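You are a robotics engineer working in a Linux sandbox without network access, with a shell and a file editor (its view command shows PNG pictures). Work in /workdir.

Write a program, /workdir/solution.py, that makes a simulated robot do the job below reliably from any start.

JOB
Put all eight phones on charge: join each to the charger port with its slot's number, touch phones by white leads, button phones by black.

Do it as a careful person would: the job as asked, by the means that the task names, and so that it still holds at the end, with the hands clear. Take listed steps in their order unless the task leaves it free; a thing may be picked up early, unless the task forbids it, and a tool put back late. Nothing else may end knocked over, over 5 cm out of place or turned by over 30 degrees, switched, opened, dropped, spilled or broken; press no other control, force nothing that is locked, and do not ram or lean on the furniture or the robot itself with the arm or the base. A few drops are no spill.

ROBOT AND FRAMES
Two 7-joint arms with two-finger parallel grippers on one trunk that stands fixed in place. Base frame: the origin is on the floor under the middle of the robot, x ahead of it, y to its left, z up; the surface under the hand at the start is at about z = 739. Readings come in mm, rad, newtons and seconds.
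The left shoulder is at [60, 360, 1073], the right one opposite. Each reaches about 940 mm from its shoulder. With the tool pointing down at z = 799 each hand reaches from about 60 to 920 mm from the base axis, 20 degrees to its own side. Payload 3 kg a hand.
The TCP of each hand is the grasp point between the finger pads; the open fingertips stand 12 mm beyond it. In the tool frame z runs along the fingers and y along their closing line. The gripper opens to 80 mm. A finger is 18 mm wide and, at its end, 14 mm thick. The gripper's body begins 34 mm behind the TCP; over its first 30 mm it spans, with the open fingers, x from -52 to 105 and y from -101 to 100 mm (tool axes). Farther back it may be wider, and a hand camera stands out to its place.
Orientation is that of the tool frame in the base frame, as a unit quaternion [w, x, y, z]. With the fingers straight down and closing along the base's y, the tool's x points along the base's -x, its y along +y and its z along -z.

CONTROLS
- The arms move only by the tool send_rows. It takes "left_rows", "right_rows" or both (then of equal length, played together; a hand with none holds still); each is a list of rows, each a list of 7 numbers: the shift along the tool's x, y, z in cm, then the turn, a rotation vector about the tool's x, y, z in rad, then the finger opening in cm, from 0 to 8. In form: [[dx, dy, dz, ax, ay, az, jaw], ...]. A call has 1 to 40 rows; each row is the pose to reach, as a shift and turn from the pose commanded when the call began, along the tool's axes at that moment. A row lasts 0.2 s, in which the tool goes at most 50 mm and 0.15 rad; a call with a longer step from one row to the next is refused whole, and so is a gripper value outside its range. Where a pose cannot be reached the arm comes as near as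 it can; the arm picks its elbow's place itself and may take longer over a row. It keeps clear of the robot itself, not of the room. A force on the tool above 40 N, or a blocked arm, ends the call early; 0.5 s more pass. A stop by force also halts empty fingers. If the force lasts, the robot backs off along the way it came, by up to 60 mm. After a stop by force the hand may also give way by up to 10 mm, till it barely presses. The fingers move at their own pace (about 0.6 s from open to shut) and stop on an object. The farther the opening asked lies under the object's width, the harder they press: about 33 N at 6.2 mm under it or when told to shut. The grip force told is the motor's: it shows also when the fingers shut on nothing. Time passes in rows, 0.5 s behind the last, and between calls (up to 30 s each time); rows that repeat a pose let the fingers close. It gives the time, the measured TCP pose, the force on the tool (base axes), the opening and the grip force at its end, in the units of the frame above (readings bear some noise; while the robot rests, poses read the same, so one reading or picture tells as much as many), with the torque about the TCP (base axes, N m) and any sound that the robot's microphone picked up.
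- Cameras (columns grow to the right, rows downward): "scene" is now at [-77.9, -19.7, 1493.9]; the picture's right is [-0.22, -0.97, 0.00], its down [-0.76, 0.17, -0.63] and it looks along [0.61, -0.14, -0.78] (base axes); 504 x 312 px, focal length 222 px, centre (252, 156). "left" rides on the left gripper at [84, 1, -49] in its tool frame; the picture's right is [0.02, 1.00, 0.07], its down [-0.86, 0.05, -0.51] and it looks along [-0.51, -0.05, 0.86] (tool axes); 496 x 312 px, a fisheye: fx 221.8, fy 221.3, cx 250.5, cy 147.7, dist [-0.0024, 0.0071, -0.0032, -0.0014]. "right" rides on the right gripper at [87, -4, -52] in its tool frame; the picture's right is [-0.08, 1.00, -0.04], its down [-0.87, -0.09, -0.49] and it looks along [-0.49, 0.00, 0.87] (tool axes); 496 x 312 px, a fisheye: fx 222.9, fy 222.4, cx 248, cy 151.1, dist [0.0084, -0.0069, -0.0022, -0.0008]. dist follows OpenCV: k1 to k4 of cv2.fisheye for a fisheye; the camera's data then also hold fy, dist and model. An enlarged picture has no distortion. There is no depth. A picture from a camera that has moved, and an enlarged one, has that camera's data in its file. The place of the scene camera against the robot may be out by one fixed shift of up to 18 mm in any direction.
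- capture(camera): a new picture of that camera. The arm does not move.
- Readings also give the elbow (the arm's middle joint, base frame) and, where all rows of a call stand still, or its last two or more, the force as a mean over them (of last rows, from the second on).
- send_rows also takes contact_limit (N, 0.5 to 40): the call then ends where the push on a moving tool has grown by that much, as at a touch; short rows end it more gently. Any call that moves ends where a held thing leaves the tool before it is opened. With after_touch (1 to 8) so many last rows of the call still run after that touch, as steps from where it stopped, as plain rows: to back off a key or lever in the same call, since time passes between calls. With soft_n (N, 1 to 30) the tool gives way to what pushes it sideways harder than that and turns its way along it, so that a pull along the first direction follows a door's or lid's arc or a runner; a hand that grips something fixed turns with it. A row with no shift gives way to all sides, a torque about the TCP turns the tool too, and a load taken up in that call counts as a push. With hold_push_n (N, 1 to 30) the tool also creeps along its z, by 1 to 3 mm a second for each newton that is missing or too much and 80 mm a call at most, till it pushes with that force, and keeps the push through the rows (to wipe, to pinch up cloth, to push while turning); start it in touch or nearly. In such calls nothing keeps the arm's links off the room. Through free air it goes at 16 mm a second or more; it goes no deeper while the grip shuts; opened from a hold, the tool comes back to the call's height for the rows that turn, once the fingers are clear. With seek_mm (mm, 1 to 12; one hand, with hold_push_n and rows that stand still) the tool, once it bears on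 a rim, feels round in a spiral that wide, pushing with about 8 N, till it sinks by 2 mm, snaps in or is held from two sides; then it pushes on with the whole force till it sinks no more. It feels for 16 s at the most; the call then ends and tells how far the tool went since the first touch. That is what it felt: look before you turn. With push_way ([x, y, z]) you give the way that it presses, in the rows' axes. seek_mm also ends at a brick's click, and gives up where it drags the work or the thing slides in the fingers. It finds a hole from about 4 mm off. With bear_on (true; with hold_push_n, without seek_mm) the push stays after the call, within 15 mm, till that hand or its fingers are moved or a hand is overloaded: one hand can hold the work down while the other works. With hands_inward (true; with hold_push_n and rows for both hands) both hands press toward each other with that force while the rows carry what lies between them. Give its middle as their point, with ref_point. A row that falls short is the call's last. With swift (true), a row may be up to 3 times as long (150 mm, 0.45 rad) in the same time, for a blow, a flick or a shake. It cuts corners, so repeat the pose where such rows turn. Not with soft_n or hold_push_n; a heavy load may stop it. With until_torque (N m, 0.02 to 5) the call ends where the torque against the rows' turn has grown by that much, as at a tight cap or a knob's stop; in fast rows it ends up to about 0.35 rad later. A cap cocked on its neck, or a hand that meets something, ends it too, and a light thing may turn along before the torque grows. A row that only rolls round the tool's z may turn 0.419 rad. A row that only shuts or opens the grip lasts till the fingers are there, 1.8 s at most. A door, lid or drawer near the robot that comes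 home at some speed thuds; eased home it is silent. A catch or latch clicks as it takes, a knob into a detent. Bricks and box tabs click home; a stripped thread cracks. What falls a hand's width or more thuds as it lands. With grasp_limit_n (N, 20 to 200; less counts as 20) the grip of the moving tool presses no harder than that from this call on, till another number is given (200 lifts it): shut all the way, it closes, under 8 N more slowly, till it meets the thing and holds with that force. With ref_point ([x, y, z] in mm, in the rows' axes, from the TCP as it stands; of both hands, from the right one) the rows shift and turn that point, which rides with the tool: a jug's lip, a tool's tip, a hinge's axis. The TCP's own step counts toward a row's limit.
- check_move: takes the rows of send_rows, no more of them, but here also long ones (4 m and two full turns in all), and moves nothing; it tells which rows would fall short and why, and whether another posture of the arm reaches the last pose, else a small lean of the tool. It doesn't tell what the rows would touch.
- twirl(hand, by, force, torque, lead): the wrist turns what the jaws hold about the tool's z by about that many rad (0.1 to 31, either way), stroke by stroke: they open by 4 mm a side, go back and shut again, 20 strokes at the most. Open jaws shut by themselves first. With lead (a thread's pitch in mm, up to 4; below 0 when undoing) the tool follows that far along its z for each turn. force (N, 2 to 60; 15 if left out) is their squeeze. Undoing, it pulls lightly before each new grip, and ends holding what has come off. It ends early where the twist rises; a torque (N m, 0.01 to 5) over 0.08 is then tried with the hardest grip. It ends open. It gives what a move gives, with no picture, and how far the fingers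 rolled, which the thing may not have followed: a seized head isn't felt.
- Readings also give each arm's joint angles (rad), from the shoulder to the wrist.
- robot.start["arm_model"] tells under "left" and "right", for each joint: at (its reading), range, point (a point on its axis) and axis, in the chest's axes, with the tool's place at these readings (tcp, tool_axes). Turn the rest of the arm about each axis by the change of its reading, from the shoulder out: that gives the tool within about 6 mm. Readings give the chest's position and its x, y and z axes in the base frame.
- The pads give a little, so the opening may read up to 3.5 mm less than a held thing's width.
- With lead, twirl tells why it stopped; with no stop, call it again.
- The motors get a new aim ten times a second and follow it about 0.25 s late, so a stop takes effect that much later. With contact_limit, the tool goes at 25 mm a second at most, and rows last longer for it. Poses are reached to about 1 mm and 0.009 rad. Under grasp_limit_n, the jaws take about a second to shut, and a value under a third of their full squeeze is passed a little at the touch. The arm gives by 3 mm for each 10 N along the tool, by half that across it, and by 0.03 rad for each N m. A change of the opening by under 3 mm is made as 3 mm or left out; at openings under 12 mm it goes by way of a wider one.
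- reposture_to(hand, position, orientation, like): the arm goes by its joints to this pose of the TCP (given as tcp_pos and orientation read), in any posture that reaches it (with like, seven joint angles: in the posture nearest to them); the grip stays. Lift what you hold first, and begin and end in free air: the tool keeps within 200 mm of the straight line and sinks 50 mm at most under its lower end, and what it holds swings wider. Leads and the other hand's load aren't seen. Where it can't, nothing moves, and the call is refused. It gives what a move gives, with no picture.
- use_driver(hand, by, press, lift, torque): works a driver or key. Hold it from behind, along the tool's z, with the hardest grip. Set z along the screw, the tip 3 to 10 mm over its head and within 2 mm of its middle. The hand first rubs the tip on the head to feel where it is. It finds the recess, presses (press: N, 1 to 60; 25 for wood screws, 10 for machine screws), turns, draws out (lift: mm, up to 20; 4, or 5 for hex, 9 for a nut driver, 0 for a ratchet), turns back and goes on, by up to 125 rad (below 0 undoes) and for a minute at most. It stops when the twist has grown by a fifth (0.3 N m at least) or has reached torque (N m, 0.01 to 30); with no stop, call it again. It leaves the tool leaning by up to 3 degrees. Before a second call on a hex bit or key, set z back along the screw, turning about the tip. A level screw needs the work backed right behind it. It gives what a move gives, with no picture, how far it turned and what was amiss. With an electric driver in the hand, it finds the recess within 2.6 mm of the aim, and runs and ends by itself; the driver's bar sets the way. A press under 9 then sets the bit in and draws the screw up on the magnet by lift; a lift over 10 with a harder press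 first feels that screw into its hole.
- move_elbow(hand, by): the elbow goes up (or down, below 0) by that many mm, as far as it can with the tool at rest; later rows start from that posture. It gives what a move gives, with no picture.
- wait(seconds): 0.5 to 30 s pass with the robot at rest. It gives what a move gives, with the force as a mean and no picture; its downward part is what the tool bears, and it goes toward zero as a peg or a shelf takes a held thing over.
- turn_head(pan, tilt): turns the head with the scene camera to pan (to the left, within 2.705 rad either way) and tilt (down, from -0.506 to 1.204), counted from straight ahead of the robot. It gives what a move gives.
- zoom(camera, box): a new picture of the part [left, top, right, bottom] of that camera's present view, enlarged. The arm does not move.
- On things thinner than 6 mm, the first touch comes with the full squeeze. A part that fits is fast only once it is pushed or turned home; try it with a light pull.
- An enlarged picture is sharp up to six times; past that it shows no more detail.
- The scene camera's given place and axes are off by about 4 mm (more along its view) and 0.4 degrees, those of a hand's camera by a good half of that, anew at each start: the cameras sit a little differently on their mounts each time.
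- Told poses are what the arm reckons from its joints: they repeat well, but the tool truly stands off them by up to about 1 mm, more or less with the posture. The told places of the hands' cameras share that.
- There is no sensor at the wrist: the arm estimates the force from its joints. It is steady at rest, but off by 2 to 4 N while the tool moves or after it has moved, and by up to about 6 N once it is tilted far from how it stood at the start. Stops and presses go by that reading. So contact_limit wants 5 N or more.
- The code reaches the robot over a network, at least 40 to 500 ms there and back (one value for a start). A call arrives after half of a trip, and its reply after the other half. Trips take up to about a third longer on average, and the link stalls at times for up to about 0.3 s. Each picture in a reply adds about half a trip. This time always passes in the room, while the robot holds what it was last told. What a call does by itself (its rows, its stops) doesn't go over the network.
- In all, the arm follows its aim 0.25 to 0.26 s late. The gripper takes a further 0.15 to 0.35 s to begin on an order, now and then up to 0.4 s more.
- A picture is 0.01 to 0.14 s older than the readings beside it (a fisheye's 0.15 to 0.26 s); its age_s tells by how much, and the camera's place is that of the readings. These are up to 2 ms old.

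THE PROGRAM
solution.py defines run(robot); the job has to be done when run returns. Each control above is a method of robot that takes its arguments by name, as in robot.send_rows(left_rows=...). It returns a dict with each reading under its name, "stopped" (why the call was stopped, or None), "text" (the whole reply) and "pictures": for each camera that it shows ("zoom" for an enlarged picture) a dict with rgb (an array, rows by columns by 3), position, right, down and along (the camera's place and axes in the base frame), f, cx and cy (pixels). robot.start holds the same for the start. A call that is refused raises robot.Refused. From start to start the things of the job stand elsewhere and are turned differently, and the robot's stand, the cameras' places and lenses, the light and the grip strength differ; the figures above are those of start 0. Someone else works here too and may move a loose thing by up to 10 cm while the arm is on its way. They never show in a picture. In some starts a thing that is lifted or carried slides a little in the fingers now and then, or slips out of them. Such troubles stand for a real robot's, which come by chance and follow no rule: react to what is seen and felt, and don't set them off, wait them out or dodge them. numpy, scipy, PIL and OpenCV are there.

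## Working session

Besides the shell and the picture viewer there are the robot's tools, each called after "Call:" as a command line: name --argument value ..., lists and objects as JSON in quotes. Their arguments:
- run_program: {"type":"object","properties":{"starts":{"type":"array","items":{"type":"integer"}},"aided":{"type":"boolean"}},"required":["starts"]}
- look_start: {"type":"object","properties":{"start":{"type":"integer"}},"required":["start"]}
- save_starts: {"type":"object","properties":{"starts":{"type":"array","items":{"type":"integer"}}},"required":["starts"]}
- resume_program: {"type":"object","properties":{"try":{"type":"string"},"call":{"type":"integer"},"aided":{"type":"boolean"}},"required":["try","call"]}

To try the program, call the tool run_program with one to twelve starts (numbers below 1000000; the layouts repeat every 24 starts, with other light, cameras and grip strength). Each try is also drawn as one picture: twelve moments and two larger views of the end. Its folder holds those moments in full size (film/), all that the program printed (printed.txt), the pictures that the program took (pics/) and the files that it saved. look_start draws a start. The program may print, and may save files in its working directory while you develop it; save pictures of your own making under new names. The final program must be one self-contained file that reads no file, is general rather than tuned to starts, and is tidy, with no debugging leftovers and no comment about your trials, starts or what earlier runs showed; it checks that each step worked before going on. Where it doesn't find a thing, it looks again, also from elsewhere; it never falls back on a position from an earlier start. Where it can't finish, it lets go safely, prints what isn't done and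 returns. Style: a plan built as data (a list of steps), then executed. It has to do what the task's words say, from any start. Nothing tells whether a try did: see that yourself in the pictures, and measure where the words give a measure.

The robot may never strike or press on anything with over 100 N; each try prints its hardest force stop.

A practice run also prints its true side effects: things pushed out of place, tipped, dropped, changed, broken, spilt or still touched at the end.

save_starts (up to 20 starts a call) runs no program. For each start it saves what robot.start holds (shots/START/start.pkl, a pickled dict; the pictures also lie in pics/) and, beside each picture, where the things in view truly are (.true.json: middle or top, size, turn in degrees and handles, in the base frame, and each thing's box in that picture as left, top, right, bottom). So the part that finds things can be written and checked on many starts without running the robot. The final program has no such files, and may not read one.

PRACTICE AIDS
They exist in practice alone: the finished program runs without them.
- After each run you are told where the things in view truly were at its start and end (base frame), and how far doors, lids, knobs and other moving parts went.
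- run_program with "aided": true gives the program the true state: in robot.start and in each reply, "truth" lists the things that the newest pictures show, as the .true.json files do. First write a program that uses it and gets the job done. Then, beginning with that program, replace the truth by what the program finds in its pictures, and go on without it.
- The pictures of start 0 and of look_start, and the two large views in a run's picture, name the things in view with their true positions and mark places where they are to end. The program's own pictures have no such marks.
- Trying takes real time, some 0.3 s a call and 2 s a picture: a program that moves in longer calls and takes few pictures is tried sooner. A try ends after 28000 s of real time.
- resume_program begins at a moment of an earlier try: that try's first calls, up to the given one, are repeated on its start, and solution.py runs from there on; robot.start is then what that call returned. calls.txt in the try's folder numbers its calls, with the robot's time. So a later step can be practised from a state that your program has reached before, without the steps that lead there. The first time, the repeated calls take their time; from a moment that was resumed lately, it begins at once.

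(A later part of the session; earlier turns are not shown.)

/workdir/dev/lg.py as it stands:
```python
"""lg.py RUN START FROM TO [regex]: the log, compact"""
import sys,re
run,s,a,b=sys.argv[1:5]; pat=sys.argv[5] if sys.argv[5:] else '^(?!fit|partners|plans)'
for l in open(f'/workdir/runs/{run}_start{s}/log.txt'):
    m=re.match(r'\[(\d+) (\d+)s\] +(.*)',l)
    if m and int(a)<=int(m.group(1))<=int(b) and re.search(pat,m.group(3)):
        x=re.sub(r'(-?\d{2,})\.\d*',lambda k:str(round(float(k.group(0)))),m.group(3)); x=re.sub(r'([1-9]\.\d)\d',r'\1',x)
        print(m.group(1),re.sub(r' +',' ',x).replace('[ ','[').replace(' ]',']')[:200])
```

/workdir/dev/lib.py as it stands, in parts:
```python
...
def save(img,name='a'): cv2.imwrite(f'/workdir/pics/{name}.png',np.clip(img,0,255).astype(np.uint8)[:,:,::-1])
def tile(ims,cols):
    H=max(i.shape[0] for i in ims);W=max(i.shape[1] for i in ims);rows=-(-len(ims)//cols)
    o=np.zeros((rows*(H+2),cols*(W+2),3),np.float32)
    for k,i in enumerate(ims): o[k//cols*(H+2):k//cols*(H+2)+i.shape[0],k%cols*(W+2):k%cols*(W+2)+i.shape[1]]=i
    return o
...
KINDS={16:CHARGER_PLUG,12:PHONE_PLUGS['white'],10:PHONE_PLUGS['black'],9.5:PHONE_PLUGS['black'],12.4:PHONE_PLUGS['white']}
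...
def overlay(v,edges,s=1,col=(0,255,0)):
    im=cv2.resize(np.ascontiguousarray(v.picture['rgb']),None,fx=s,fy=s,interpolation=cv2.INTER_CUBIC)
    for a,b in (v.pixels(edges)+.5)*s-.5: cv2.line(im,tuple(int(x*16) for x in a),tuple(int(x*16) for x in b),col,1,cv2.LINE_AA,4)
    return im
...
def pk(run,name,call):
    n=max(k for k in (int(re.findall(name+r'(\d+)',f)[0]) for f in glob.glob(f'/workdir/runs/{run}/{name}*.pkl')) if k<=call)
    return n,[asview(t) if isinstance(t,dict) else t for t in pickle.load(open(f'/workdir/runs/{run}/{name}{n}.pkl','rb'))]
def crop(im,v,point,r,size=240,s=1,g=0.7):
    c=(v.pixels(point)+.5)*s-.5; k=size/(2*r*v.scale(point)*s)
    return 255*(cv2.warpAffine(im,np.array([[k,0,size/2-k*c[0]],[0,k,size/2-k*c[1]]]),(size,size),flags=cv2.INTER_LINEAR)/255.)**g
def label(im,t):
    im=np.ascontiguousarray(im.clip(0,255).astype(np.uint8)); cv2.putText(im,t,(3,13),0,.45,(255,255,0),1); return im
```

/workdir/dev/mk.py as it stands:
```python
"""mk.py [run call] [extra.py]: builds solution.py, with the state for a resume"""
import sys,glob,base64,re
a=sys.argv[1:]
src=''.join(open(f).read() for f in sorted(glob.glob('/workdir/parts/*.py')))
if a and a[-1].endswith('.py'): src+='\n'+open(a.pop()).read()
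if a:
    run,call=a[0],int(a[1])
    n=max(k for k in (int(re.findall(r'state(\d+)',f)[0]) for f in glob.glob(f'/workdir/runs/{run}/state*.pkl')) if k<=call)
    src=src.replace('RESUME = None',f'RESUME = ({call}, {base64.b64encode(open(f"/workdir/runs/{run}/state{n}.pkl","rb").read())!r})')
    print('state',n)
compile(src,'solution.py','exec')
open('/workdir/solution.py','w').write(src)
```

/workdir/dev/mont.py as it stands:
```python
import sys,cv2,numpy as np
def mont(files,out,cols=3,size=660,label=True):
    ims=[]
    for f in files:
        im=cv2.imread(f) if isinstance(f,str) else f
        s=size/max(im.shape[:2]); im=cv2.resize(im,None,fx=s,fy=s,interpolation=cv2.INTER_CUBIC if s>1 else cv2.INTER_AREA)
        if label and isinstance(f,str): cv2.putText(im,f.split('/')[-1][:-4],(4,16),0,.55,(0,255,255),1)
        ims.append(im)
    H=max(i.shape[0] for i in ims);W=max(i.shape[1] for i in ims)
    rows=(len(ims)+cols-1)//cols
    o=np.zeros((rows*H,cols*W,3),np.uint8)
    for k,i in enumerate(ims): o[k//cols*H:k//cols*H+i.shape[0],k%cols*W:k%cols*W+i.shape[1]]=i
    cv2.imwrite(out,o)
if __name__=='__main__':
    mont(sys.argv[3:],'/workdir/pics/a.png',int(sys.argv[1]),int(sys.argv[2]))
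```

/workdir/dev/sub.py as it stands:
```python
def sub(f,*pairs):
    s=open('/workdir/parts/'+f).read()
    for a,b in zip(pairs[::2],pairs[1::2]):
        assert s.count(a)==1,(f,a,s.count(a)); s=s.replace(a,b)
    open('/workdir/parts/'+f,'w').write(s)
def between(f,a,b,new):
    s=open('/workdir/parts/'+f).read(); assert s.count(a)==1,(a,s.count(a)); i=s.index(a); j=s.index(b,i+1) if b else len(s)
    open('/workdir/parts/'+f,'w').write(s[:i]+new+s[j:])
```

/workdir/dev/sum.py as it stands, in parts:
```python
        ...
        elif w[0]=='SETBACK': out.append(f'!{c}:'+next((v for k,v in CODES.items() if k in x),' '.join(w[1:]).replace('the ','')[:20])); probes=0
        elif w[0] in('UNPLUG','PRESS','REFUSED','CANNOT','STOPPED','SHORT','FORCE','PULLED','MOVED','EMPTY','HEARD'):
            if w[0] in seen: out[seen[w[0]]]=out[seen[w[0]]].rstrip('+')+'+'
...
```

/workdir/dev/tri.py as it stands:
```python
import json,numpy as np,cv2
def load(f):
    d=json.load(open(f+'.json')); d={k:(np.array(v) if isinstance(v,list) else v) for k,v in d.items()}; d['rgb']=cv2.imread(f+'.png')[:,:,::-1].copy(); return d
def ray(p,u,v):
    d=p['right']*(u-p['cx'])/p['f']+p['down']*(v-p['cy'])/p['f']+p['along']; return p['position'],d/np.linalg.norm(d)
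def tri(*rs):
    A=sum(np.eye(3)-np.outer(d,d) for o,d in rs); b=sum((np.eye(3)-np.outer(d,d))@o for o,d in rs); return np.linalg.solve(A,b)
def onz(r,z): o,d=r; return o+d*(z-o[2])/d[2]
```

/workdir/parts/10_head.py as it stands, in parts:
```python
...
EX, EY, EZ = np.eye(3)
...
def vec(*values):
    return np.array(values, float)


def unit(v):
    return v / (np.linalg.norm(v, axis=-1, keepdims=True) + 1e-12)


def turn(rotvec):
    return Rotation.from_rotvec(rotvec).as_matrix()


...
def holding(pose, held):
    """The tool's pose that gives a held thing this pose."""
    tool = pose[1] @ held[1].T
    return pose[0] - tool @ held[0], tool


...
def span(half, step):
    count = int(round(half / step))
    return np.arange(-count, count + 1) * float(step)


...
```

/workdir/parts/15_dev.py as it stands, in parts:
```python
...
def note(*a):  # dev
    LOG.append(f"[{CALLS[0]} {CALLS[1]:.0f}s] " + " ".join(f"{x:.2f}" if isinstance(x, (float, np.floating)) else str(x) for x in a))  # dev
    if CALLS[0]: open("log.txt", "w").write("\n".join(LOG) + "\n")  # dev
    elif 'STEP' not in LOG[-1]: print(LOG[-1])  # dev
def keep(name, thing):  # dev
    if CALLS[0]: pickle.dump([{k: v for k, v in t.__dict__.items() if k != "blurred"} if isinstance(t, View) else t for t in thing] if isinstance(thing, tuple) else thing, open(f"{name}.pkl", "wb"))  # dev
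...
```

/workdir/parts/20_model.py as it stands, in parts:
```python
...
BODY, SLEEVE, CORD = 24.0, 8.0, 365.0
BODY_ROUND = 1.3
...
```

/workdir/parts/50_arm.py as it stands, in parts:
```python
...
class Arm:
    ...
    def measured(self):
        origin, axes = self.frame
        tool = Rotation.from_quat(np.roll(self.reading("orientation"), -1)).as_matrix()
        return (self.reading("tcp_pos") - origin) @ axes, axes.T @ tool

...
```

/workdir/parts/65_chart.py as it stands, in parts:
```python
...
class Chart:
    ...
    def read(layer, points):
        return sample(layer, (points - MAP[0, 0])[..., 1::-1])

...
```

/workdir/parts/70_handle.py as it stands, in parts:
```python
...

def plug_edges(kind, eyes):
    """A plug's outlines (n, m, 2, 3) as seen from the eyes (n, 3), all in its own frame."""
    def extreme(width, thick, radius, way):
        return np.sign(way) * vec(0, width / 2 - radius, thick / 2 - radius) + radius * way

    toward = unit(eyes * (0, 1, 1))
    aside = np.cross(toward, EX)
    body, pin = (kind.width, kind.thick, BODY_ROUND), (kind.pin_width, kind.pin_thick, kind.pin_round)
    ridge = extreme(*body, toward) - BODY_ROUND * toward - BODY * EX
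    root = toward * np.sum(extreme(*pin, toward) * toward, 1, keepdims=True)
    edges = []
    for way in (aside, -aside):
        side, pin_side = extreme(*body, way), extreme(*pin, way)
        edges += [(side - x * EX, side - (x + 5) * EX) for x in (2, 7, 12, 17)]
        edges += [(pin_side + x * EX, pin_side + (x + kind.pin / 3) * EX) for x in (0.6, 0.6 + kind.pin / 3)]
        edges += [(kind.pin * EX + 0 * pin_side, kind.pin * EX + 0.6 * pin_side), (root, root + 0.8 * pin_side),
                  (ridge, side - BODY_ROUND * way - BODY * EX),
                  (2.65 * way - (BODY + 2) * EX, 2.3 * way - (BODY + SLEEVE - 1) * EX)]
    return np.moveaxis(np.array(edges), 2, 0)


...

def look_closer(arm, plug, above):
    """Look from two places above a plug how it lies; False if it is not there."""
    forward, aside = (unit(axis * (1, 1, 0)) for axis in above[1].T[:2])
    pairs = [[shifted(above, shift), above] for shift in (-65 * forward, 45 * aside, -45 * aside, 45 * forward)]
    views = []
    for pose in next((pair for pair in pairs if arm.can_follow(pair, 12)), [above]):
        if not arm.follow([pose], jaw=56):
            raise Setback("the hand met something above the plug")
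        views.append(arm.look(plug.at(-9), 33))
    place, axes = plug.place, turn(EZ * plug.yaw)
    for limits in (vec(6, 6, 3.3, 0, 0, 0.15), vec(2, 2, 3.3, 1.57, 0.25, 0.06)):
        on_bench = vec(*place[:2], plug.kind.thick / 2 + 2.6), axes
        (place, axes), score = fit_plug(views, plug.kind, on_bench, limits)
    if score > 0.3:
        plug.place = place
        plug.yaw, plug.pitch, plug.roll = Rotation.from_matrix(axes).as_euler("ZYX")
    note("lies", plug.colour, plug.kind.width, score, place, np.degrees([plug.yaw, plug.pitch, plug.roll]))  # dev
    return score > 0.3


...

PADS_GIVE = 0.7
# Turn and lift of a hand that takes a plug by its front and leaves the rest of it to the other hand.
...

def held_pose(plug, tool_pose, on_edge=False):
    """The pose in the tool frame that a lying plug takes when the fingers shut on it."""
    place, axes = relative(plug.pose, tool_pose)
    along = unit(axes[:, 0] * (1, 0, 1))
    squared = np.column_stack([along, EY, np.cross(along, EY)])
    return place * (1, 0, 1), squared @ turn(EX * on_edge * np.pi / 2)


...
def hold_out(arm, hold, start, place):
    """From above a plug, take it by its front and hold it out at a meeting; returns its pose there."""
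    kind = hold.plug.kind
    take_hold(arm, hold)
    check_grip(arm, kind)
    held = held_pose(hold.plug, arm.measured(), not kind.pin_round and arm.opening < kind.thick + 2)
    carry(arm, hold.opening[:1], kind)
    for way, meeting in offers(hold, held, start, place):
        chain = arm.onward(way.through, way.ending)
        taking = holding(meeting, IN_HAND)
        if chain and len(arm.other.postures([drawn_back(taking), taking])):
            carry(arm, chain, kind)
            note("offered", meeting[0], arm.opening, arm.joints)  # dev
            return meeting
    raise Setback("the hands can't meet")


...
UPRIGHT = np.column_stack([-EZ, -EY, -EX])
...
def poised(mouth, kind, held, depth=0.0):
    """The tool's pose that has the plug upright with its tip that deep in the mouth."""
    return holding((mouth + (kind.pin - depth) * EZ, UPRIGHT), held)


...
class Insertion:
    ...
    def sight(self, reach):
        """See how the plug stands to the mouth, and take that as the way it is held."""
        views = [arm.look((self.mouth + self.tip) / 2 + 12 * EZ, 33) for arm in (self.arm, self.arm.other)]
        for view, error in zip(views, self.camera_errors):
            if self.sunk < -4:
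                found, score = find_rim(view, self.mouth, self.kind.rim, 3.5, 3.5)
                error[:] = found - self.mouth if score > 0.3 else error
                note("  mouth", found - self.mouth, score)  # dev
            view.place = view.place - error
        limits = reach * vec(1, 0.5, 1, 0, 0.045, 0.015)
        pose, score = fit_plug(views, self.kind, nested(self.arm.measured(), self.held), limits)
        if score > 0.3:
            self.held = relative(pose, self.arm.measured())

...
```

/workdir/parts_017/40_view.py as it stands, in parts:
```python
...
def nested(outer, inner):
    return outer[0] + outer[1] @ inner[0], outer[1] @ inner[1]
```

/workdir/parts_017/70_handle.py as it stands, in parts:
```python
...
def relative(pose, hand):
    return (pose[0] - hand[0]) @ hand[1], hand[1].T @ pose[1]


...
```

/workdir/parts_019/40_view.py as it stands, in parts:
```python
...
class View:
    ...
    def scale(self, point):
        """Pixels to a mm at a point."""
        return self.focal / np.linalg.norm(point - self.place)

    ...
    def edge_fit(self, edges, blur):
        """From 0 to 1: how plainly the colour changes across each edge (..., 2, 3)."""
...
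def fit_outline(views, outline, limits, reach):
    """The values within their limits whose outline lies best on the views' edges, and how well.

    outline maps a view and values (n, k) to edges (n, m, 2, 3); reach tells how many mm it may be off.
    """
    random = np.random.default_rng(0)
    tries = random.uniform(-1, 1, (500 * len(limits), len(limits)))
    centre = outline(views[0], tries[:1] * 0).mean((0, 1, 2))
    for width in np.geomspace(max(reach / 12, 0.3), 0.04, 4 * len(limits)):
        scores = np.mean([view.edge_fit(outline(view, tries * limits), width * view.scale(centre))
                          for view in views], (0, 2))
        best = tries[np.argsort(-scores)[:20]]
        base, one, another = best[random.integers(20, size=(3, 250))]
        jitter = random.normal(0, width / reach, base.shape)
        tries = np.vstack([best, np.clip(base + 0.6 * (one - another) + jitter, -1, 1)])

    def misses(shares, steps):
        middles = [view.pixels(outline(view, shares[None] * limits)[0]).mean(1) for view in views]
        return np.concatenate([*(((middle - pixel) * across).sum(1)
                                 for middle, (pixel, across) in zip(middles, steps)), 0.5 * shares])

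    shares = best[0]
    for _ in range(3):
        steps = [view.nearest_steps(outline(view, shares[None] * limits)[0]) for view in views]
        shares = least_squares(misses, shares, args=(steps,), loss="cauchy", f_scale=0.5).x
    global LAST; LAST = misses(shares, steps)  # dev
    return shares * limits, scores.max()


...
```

View /workdir/pics/a.png

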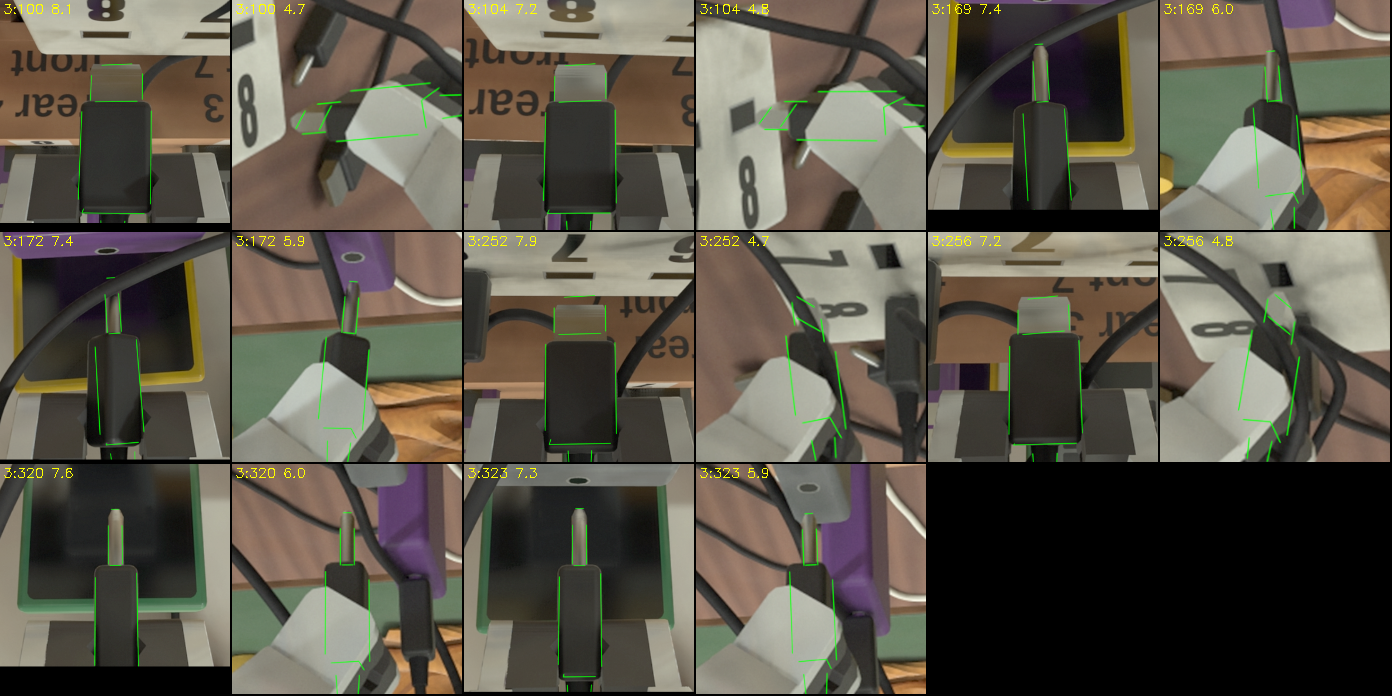

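```bash
cd /workdir && cp -r parts parts_021 && cat > /tmp/e.py <<'EOF'
exec(open('/workdir/dev/sub.py').read())
between('70_handle.py','def plug_edges','def look_closer','''def outermost(width, thick, radius, way):
    """The point of a rounded cross-section that lies farthest in a direction."""
    return np.sign(way) * vec(0, width / 2 - radius, thick / 2 - radius) + radius * way


def plug_edges(kind, eyes, whole=True):
    """The outlines (n, m, 2, 3) of a plug, or of its front, from the eyes (n, 3), all in its own frame."""
    toward = unit(eyes * (0, 1, 1))
    aside = np.cross(toward, EX)
    body, pin = (kind.width, kind.thick, BODY_ROUND), (kind.pin_width, kind.pin_thick, kind.pin_round)
    tip = np.subtract(pin, kind.pin_round * vec(1, 1, 0.5))
    tip_ridge = outermost(*tip, toward) * np.sign(kind.pin - eyes[:, :1]) + kind.pin * EX
    front_ridge = np.where(eyes[:, :1] > 0, outermost(*pin, toward), outermost(*body, toward))
    back_ridge = outermost(*body, toward) - BODY_ROUND * toward - BODY * EX
    edges = []
    for way in (aside, -aside):
        side, pin_side = outermost(*body, way), outermost(*pin, way)
        edges += [(side - near * EX, side - far * EX)
                  for near, far in ((1, 4), (4, 7), (7, 12), (12, 17), (17, 22))[:5 if whole else 2]]
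        edges += [(pin_side + x * EX, pin_side + (x + 0.33 * kind.pin) * EX) for x in kind.pin * vec(0.22, 0.55)]
        edges += [(tip_ridge, outermost(*tip, way) + kind.pin * EX),
                  (front_ridge, np.where(eyes[:, :1] > 0, pin_side, side))]
        edges += [(back_ridge, side - BODY_ROUND * way - BODY * EX),
                  (2.65 * way - (BODY + 2) * EX, 2.3 * way - (BODY + SLEEVE - 1) * EX)] * whole
    return np.moveaxis(np.array(edges), 2, 0)


def fit_plug(views, kind, pose, limits, front_only=()):
    """The plug's pose near a given one, and how well it shows; some views may show its front only.

    The limits are shifts along its axes and turns about them, counted at the middle of its body.
    """
    def poses(values):
        axes = pose[1] @ turn(values[:, 3:] * (0, 1, 1)) @ turn(values[:, 3:] * (1, 0, 0))
        return pose[0] + (values[:, :3] - BODY / 2 * EX) @ pose[1].T + BODY / 2 * axes[..., 0], axes

    def outline(view, values):
        places, axes = poses(values)
        eyes = ((view.place - places)[:, None] @ axes)[:, 0]
        edges = plug_edges(kind, eyes, view not in front_only)
        return places[:, None, None] + edges @ np.swapaxes(axes, 1, 2)[:, None]

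    values, score = fit_outline(views, outline, limits, limits[:2].max())
    found = tuple(part[0] for part in poses(values[None]))
    note("fit", views[0].picture["call"], kind.width, score, values[:3], np.degrees(values[3:]))  # dev
    keep(f"fit{views[0].picture['call']}", (*views, kind.width, found, pose, limits))  # dev
    return found, score


''')
sub('40_view.py','''        scores = np.mean([view.edge_fit(outline(view, tries * limits), width * view.scale(centre))
                          for view in views], (0, 2))
        best = tries[np.argsort(-scores)[:20]]''','''        scores = np.mean([view.edge_fit(outline(view, tries * limits), width * view.scale(centre)).mean(1)
                          for view in views], 0)
        best = tries[np.argsort(0.01 * np.sum(tries ** 2, 1) - scores)[:20]]''')
sub('70_handle.py','''    """The tool's pose that has the plug upright with its tip that deep in the mouth."""
    return holding((mouth + (kind.pin - depth) * EZ, UPRIGHT), held)''','''    """The tool's pose that has the plug upright with its tip that deep in the mouth."""
    roll = np.arctan2(held[1][1, 2], -held[1][1, 1]) if kind.pin_round else 0
    return holding((mouth + (kind.pin - depth) * EZ, UPRIGHT @ turn(EX * roll)), held)''',
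'''        limits = reach * vec(1, 0.5, 1, 0, 0.045, 0.015)
        pose, score = fit_plug(views, self.kind, nested(self.arm.measured(), self.held), limits)''',
'''        limits = reach * vec(1, 0.5, 1, 0.12 * (self.arm.opening > self.kind.width), 0.03, 0.015)
        pose, score = fit_plug(views, self.kind, nested(self.arm.measured(), self.held), limits, views[1:])''',
'''def held_pose(plug, tool_pose, on_edge=False):
    """The pose in the tool frame that a lying plug takes when the fingers shut on it."""
    place, axes = relative(plug.pose, tool_pose)
    along = unit(axes[:, 0] * (1, 0, 1))
    squared = np.column_stack([along, EY, np.cross(along, EY)])
    return place * (1, 0, 1), squared @ turn(EX * on_edge * np.pi / 2)''','''def roll_in_grip(plug, opening):
    """How a plug is rolled between the fingers: mostly flat or on edge, but it may jam by its corners."""
    kind, rolls = plug.kind, np.radians(span(90, 3))
    across = np.column_stack([0 * rolls, np.cos(rolls), np.sin(rolls)])
    widths = 2 * np.sum(outermost(kind.width, kind.thick, BODY_ROUND, across) * across, 1)
    doubts = (((widths - PADS_GIVE - opening) / 0.4) ** 2 + (np.sin(rolls - plug.roll) / 0.3) ** 2
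              + 4 * (np.abs(np.sin(2 * rolls)) > 0.01))
    return 0.0 if kind.pin_round else rolls[doubts.argmin()]


def held_pose(plug, tool_pose, roll=0.0):
    """The pose in the tool frame that a lying plug takes when the fingers shut on it."""
    place, axes = relative(plug.pose, tool_pose)
    along = unit(axes[:, 0] * (1, 0, 1))
    squared = np.column_stack([along, EY, np.cross(along, EY)])
    return place * (1, 0, 1), squared @ turn(EX * roll)''',
'''    held = held_pose(hold.plug, arm.measured(), not kind.pin_round and arm.opening < kind.thick + 2)
''','''    held = held_pose(hold.plug, arm.measured(), roll_in_grip(hold.plug, arm.opening))
    if roll_in_grip(hold.plug, arm.opening): note("ROLLED", np.degrees(roll_in_grip(hold.plug, arm.opening)))  # dev
''','PADS_GIVE = 0.7','PADS_GIVE = 0.5')
EOF
python /tmp/e.py && cat >> dev/lib.py <<'EOF'
def plug_over(v,kind,pose,s=1,whole=True):
    e=plug_edges(kind,((v.place-pose[0])@pose[1])[None],whole)[0]@pose[1].T+pose[0]; return overlay(v,e,s)
EOF
cat > dev/fv.py <<'EOF'
"""fv.py RUN COLS SIZE start:call,call ... [raw|refit]: fit pictures with overlays"""
exec(open('/workdir/dev/lib.py').read())
run,cols,size=sys.argv[1],int(sys.argv[2]),int(sys.argv[3]); ims=[]; mode=sys.argv.pop() if ':' not in sys.argv[-1] else ''
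for a in sys.argv[4:]:
    s,cs=a.split(':')
    for c in cs.split(','):
        n,d=pk(f'{run}_start{s}','fit',int(c)); *views,w,found,pose,lim=d; k=KINDS[w]; front=views[1:]*int(pose[1][2,0]<-0.9)
        if mode=='refit':
            if front: lim[4]=0.03*lim[0]; lim[3]=lim[3] or 0.8*(w==9.5)
            found=fit_plug(views,k,pose,lim,front)[0]
        for v in views:
            mid=found[0]-3*found[1][:,0]; sc=max(1,size/(2*27*v.scale(mid)))
            im=cv2.resize(v.picture['rgb'],None,fx=sc,fy=sc,interpolation=cv2.INTER_CUBIC) if mode=='raw' else plug_over(v,k,found,sc,v not in front)
            ims.append(label(crop(im,v,mid,27,size,sc),f'{s}:{n}'))
save(tile(ims,cols))
EOF
python dev/fv.py 021 6 230 3:100,104,169,172,252,256,320,323,131 refit
```

```text
[0 0s] fit 100 16 0.46 [-0.8   0.89  1.65] [-0.   -1.92 -1.42]
[0 0s] fit 104 16 0.49 [-0.44 -0.57  0.24] [0.   2.48 1.05]
[0 0s] fit 169 9.50 0.46 [-0.3   0.69  1.61] [37.7   4.46  0.42]
[0 0s] fit 172 9.50 0.45 [0.24 0.57 3.61] [-30.17   8.9   -2.85]
[0 0s] fit 252 16 0.51 [-0.2   0.46 -1.2 ] [ 0.    0.34 -0.43]
[0 0s] fit 256 16 0.47 [-1.67 -0.04  1.19] [ 0.    9.26 -0.05]
[0 0s] fit 320 9.50 0.52 [-1.02  0.19 -0.65] [ 0.01 -0.39  0.08]
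[0 0s] fit 323 9.50 0.51 [-0.36 -0.41 -0.12] [-6.46 -0.42  0.49]
[0 0s] fit 131 9.50 0.48 [ 0.11 -0.73  1.14] [30.34 -0.66  1.82]
```

View /workdir/pics/a.png

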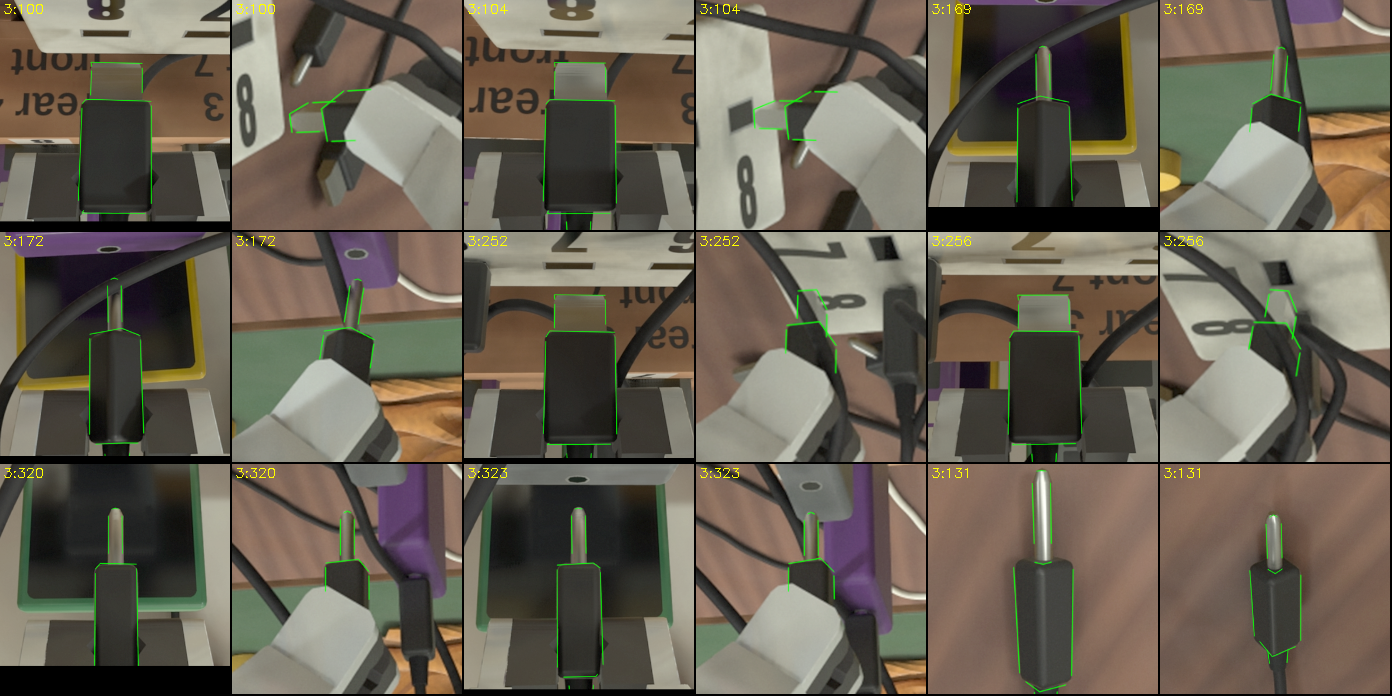

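```bash
cd /workdir && python dev/mk.py
```

```text
(no output)
```

Call:
run_program --starts '[1,3,6,7]'

```text
start 1: the program ran to its end; ended at 2252 s after 1668 calls; force stops 0; side effects: none; picture: runs/022_start1/film.png
truly, at the start (base frame, mm): charging lead middle [444.0, 23.0, 751.0]; charger plug middle [474.0, -92.0, 752.0], turned -158.0 degrees; phone plug middle [513.0, -51.0, 752.0], turned -161.0 degrees; charging lead middle [627.0, 1.0, 750.0]; phone plug middle [700.0, -80.0, 752.0], turned -149.0 degrees; charging lead middle [526.0, -615.0, 750.0]; charger plug middle [498.0, -508.0, 752.0], turned 4.0 degrees; phone plug middle [540.0, -506.0, 752.0], turned 4.0 degrees; charging lead middle [678.0, -606.0, 750.0]; charger plug middle [644.0, -501.0, 752.0], turned 7.0 degrees; phone plug middle [686.0, -497.0, 752.0], turned 7.0 degrees; charging lead middle [324.0, -30.0, 750.0]; charger plug middle [293.0, -136.0, 752.0], turned 175.0 degrees; phone plug middle [335.0, -142.0, 753.0], turned 175.0 degrees; charging lead middle [416.0, 43.0, 751.0]; charger plug middle [387.0, -63.0, 752.0], turned 172.0 degrees
truly, at the end (base frame, mm): charging lead middle [317.0, -272.0, 750.0]; charger plug middle [446.0, -240.0, 790.0], turned 94.0 degrees; phone plug middle [250.0, -289.0, 587.0], turned 0.0 degrees; charging lead middle [543.0, -364.0, 858.0]; charger plug middle [448.0, -269.0, 790.0], turned -86.0 degrees; phone plug middle [621.0, -406.0, 922.0], turned 93.0 degrees; charging lead middle [511.0, -254.0, 875.0]; charger plug middle [445.0, -209.0, 789.0], turned -86.0 degrees; phone plug middle [610.0, -230.0, 922.0], turned 93.0 degrees; charging lead middle [526.0, -181.0, 863.0]; charger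 plug middle [443.0, -179.0, 790.0], turned 93.0 degrees; phone plug middle [606.0, -142.0, 922.0], turned -87.0 degrees; charging lead middle [498.0, -386.0, 831.0]; charger plug middle [455.0, -388.0, 790.0], turned -86.0 degrees; phone plug middle [549.0, -409.0, 884.0], turned 94.0 degrees; charging lead middle [514.0, -317.0, 848.0]
Not done: connect 3 1

start 3: the program ran to its end; ended at 2241 s after 1495 calls; force stops 0; side effects: none; picture: runs/022_start3/film.png
truly, at the start (base frame, mm): charging lead middle [568.0, 219.0, 740.0]; charger plug middle [548.0, 110.0, 742.0], turned -179.0 degrees; phone plug middle [590.0, 112.0, 742.0], turned -179.0 degrees; charging lead middle [700.0, 258.0, 740.0]; charger plug middle [633.0, 169.0, 742.0], turned 154.0 degrees; phone plug middle [672.0, 152.0, 742.0], turned 154.0 degrees; charging lead middle [560.0, -445.0, 740.0]; charger plug middle [533.0, -343.0, 742.0], turned 2.0 degrees; phone plug middle [569.0, -333.0, 742.0], turned 0.0 degrees; charging lead middle [755.0, -395.0, 740.0]; charger plug middle [708.0, -295.0, 742.0], turned 14.0 degrees; phone plug middle [749.0, -286.0, 742.0], turned 14.0 degrees; charging lead middle [405.0, 166.0, 740.0]; charger plug middle [399.0, 56.0, 742.0], turned -172.0 degrees; phone plug middle [441.0, 59.0, 742.0], turned -172.0 degrees; charging lead middle [508.0, 285.0, 740.0]
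truly, at the end (base frame, mm): charging lead middle [592.0, -81.0, 856.0]; charger plug middle [508.0, -34.0, 781.0], turned -94.0 degrees; phone plug middle [665.0, -132.0, 912.0], turned -93.0 degrees; charging lead middle [587.0, -155.0, 868.0]; charger plug middle [506.0, -63.0, 780.0], turned -93.0 degrees; phone plug middle [655.0, -221.0, 913.0], turned 87.0 degrees; charging lead middle [580.0, -55.0, 859.0]; charger plug middle [509.0, -3.0, 780.0], turned -93.0 degrees; phone plug middle [672.0, -44.0, 912.0], turned -93.0 degrees; charging lead middle [579.0, -5.0, 867.0]; charger plug middle [512.0, 28.0, 780.0], turned -93.0 degrees; phone plug middle [677.0, 43.0, 912.0], turned 87.0 degrees; charging lead middle [545.0, -201.0, 826.0]; charger plug middle [498.0, -183.0, 780.0], turned -93.0 degrees; phone plug middle [588.0, -215.0, 874.0], turned 87.0 degrees; charging lead middle [562.0, -172.0, 833.0]

start 6: the program ran to its end; ended at 2842 s after 1756 calls; force stops 0; side effects: none; picture: runs/022_start6/film.png
truly, at the start (base frame, mm): charging lead middle [554.0, 267.0, 751.0]; charger plug middle [516.0, 163.0, 753.0], turned 171.0 degrees; phone plug middle [558.0, 158.0, 752.0], turned 171.0 degrees; charging lead middle [698.0, 140.0, 751.0]; phone plug middle [729.0, 35.0, 752.0], turned -174.0 degrees; charging lead middle [525.0, -428.0, 751.0]; charger plug middle [495.0, -321.0, 753.0], turned 5.0 degrees; phone plug middle [537.0, -319.0, 752.0], turned 5.0 degrees; charging lead middle [718.0, -437.0, 751.0]; charger plug middle [696.0, -329.0, 753.0], turned 0.0 degrees; phone plug middle [738.0, -330.0, 752.0], turned 0.0 degrees; charging lead middle [405.0, 196.0, 751.0]; charger plug middle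 [385.0, 91.0, 753.0], turned 172.0 degrees; phone plug middle [427.0, 82.0, 753.0], turned 172.0 degrees; charging lead middle [475.0, 289.0, 751.0]; charger plug middle [435.0, 186.0, 753.0], turned 170.0 degrees
truly, at the end (base frame, mm): charging lead middle [550.0, -153.0, 894.0]; charger plug middle [471.0, -62.0, 791.0], turned -92.0 degrees; phone plug middle [628.0, -216.0, 923.0], turned 88.0 degrees; charging lead middle [295.0, 192.0, 754.0]; charger plug middle [376.0, 307.0, 758.0], turned 173.0 degrees; phone plug middle [346.0, 74.0, 757.0], turned 18.0 degrees; charging lead middle [556.0, -94.0, 881.0]; charger plug middle [473.0, -30.0, 791.0], turned -92.0 degrees; phone plug middle [632.0, -127.0, 922.0], turned -92.0 degrees; charging lead middle [431.0, 248.0, 773.0]; charger plug middle [392.0, 286.0, 757.0], turned 158.0 degrees; phone plug middle [373.0, 181.0, 756.0], turned 177.0 degrees; charging lead middle [488.0, -216.0, 850.0]; charger plug middle [465.0, -182.0, 790.0], turned -92.0 degrees; phone plug middle [556.0, -212.0, 885.0], turned 88.0 degrees; charging lead middle [524.0, -154.0, 838.0]
Not done: connect 2 -1
Not done: connect 1 -1

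start 7: the program ran to its end; ended at 2884 s after 2118 calls; force stops 1, the hardest at 40 N; side effects: none; picture: runs/022_start7/film.png
truly, at the start (base frame, mm): charging lead middle [546.0, 241.0, 736.0]; charger plug middle [507.0, 137.0, 739.0], turned 170.0 degrees; phone plug middle [548.0, 131.0, 738.0], turned 170.0 degrees; charging lead middle [652.0, 233.0, 736.0]; charger plug middle [634.0, 124.0, 739.0], turned -178.0 degrees; phone plug middle [676.0, 126.0, 738.0], turned -178.0 degrees; charging lead middle [467.0, -419.0, 736.0]; charger plug middle [454.0, -309.0, 739.0], turned -4.0 degrees; phone plug middle [496.0, -314.0, 738.0], turned -4.0 degrees; charging lead middle [551.0, -505.0, 736.0]; charger plug middle [523.0, -398.0, 739.0], turned 4.0 degrees; phone plug middle [565.0, -396.0, 738.0], turned 4.0 degrees; charging lead middle [384.0, 295.0, 737.0]; charger plug middle [353.0, 198.0, 739.0], turned 168.0 degrees; phone plug middle [394.0, 187.0, 739.0], turned 168.0 degrees; charging lead middle [393.0, 108.0, 737.0]
truly, at the end (base frame, mm): charging lead middle [527.0, -48.0, 886.0]; charger plug middle [455.0, -8.0, 777.0], turned -95.0 degrees; phone plug middle [620.0, 2.0, 909.0], turned 83.0 degrees; charging lead middle [514.0, -208.0, 859.0]; charger plug middle [445.0, -98.0, 777.0], turned -96.0 degrees; phone plug middle [594.0, -261.0, 909.0], turned 84.0 degrees; charging lead middle [523.0, -100.0, 854.0]; charger plug middle [452.0, -38.0, 776.0], turned -95.0 degrees; phone plug middle [612.0, -85.0, 908.0], turned 85.0 degrees; charging lead middle [511.0, -148.0, 855.0]; charger plug middle [449.0, -69.0, 777.0], turned -96.0 degrees; phone plug middle [602.0, -173.0, 909.0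], turned -96.0 degrees; charging lead middle [446.0, -238.0, 844.0]; charger plug middle [433.0, -217.0, 776.0], turned -95.0 degrees; phone plug middle [522.0, -253.0, 871.0], turned 83.0 degrees; charging lead middle [473.0, 141.0, 748.0]
Not done: connect 7 1
Not done: connect 5 -1
```

```bash
cd /workdir && sed -i "s/'EMPTY','HEARD'/'EMPTY','HEARD','ROLLED'/" dev/sum.py && python dev/sum.py 022 && cat > dev/end.py <<'EOF'
"""end.py RUN [starts]: last pictures"""
exec(open('/workdir/dev/lib.py').read())
ims=[]
for d in sorted(glob.glob(f'/workdir/runs/{sys.argv[1]}_start*'),key=lambda f:int(f.split('start')[-1])):
    s=d.split('start')[-1]
    if sys.argv[2:] and s not in sys.argv[2:]: continue
    f=sorted(glob.glob(d+'/pics/*_zoom.png'),key=lambda f:int(os.path.basename(f).split('_')[0]))[-1]
    ims.append(label(cv2.resize(cv2.imread(f)[...,::-1],(450,362),interpolation=cv2.INTER_AREA),s))
save(tile(ims,min(3,len(ims)) if len(ims)!=4 else 2))
EOF
python dev/end.py 022
```

```text
1 (2242s): #8@35 REFUSED@65+ C P #7@192 C3 r P3 #6@379 m C P #5@567 m C P #4@763 mm C ROLLED@924 P #3@968 m C HEARD@1076 !1102:END !1130:END !1158:END #2@1158 m C P2 #1@1353 ms !1445:HOLD s C ROLLED@1617 P
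3 (2228s): #8@38 C P #7@185 C P #6@330 m C P #5@522 m C P #4@714 C r P #3@863 m C r P2 #2@1051 m C ROLLED@1194 P #1@1240 mm C ROLLED@1410 !1411:hands can't meet P2 REFUSED@1490
6 (2835s): #8@39 C P #7@184 C FORCE@291 P #6@331 m r C3 P #5@540 m C P #4@730 r C r P #3@876 mm FORCE@1004+ C P2 #2@1124 m !1147:HOLD mm HEARD@1237 mm !1316:HOLD m !1348:HOLD #1@1350 mssss !1626:READY ss !1713:HOLD s !1751:GONE
7 (2872s): #8@39 C r P2 #7@197 !333:NOGO m C !502:END !528:END #6@528 m r C P #5@718 s !800:HOLD REFUSED@826+ mmmm FORCE@973 s !1038:READY msmms STOPPED@1256 HEARD@1256 !1256:STOP #4@1258 C5 P #3@1435 m C r P2 #2@1647 m C P3 #1@1849 s REFUSED@1912+ SHORT@1913+ C ROLLED@2066 P
```

View /workdir/pics/a.png

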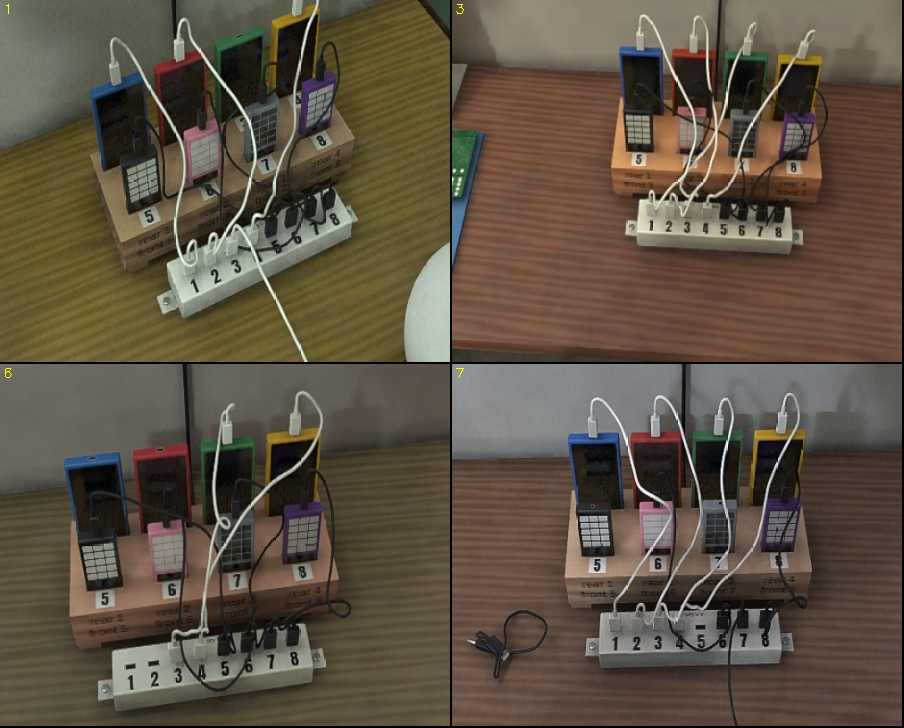

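```bash
cd /workdir && python dev/lg.py 022 1 1000 1105 '^(?!fit|partners|plans|push|mouth|front)' ; python dev/lg.py 022 7 440 505 '^(?!fit|partners|plans|push|mouth|front)'; for s in 1 3 6 7; do grep -h "free end \[" runs/022_start$s/log.txt | sed -E 's/.*free end \[ *(-?[0-9]+)\.[0-9]* +(-?[0-9]+)\.[0-9]* .*\] (-?[0-9]+)\.[0-9]+ off \[ *(-?[0-9]+)\.[0-9]* +(-?[0-9]+).*/(\1,\2,\3° off \4,\5)/' | tr '\n' ' '; echo; done; sed -n 1068,1082p runs/022_start1/calls.txt | cut -c1-100
```

```text
1006 plugs [(12, -65, 371, 72, 0.97), (16, -53, 154, -60, 0.96)]
1006 far end [-90 335 0.]
1009 reach left white 16 [-52 152 4.5] -60 hold -2.0 0 -0.10 to [-98 273 452]
1014 lies white 16 0.47 [-53 153 6.4] [-57 1.7 2.9]
1017 touch 1.6 [2.5 -0.85 1.2]
1019 closed left None 15 39 [1.4 -2.2 -0.3]
1032 offered [-120 200 435] 15 [0.29 -0.42 0.43 2.4 1.6 1.1 -1.0]
1039 closed right 16 15 39 [0.83 -2.9 1.3]
1058 watch 1.4 [25 235 172] [-0.61 0.83 1.2 2.3 -0.82 0.33 -0.55]
1067 probe (0, 0) 3.0 [-0.04 -0.7 8.4] [0.36 -0.02 -3.0]
1070 SEATED 16 (0, 0) 8.5 13 [0.22 -0.07 -8.5]
1076 HEARD reposture_to thud
1082 plugs []
1088 plugs [(16, -83, -102, -158, 0.81)]
1096 plugs [(12, 77, -215, 90, 0.98), (16, 36, -215, 90, 0.97), (12, 224, -216, 92, 0.97), (16, 182, -218, 92, 0.96)]
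1102 plugs [(12, 77, -215, 90, 0.99), (12, 224, -215, 92, 0.98), (16, 35, -215, 90, 0.98), (16, 181, -218, 92, 0.97)]
1102 SETBACK the lead's free end is not to be seen
1102 setback the lead's free end is not to be seen
1102 STEP connect 3 1
456 watch 1.4 [41 185 199] [-0.32 0.21 0.81 2.3 0.54 0.67 -1.7]
465 probe (0, 0) 2.6 [-0.13 1.2 9.5] [0.33 0.03 -2.6]
469 SEATED 16 (0, 0) 9.1 22 [0.17 0.02 -9.1]
483 plugs []
489 plugs [(16, -108, 115, 88, 0.77)]
496 plugs [(9.5, -66, -200, 96, 0.98), (16, -107, -204, 96, 0.98)]
502 plugs [(16, -108, -204, 98, 0.97), (9.5, -66, -200, 96, 0.97)]
502 SETBACK the lead's free end is not to be seen
502 setback the lead's free end is not to be seen
502 STEP connect 7 1
(-111,98,114° off -21,-86) (-97,184,120° off -7,-30) (-114,165,112° off 5,-79) (-95,181,156° off -5,-93) (-58,216,80° off 1,-88) (-80,286,102° off 9,-78) (-83,299,84° off 6,-95) 
(-120,94,112° off -30,-90) (-102,136,112° off -12,-78) (-93,107,106° off -3,-137) (-89,193,106° off 0,-81) (-97,192,114° off -7,-112) (-102,256,100° off -12,-78) (-95,279,122° off -5,-85) (-96,294,120° off -6,-100) (7,309,62° off 97,-85) 
(-95,76,128° off -5,-108) (-119,132,110° off -29,-82) (-79,158,104° off 10,-86) (-82,191,96° off 7,-83) (-119,227,124° off -29,-77) (-113,115,124° off -23,-89) 
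(-116,-24,128° off 3,-79) (-100,154,122° off -10,-90) (-144,212,124° off -24,-92) (-99,215,112° off -9,-119) (-85,290,96° off 4,-74) (-99,247,58° off -9,-147) 
1068 1467.3 s zoom
1069 1469.6 s send_rows
1070 1472.7 s reposture_to
1071 1475.2 s reposture_to
1072 1475.3 s zoom
1073 1475.5 s zoom
1074 1475.8 s zoom
1075 1476.0 s zoom
1076 1476.2 s zoom
1077 1478.5 s reposture_to
1078 1478.6 s zoom
1079 1478.8 s zoom
1080 1479.0 s zoom
1081 1479.2 s zoom
1082 1479.5 s zoom
```

```bash
cd /workdir && cat > dev/af.py <<'EOF'
"""af.py RUN COLS SIZE start:call,...: pictures after letting go"""
exec(open('/workdir/dev/lib.py').read())
run,cols,size=sys.argv[1],int(sys.argv[2]),int(sys.argv[3]); ims=[]
for a in sys.argv[4:]:
    s,cs=a.split(':')
    for c in cs.split(','):
        n,(v,)=pk(f'{run}_start{s}','after',int(c)); im=v.picture['rgb']; up=-v.axes[2,:2]; ang=np.degrees(np.arctan2(up[0],up[1]))
        M=cv2.getRotationMatrix2D((im.shape[1]/2,im.shape[0]/2),-ang,size/max(im.shape)); M[:,2]+=size/2-np.array(im.shape[1::-1])/2
        ims.append(label(255*(cv2.warpAffine(im,M,(size,size),flags=cv2.INTER_AREA)/255.)**.7,f'{s}:{n}'))
save(tile(ims,cols))
EOF
python dev/af.py 022 4 340 1:125,300,1076,1270 7:480,650 3:125,980
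```

```text
(no output)
```

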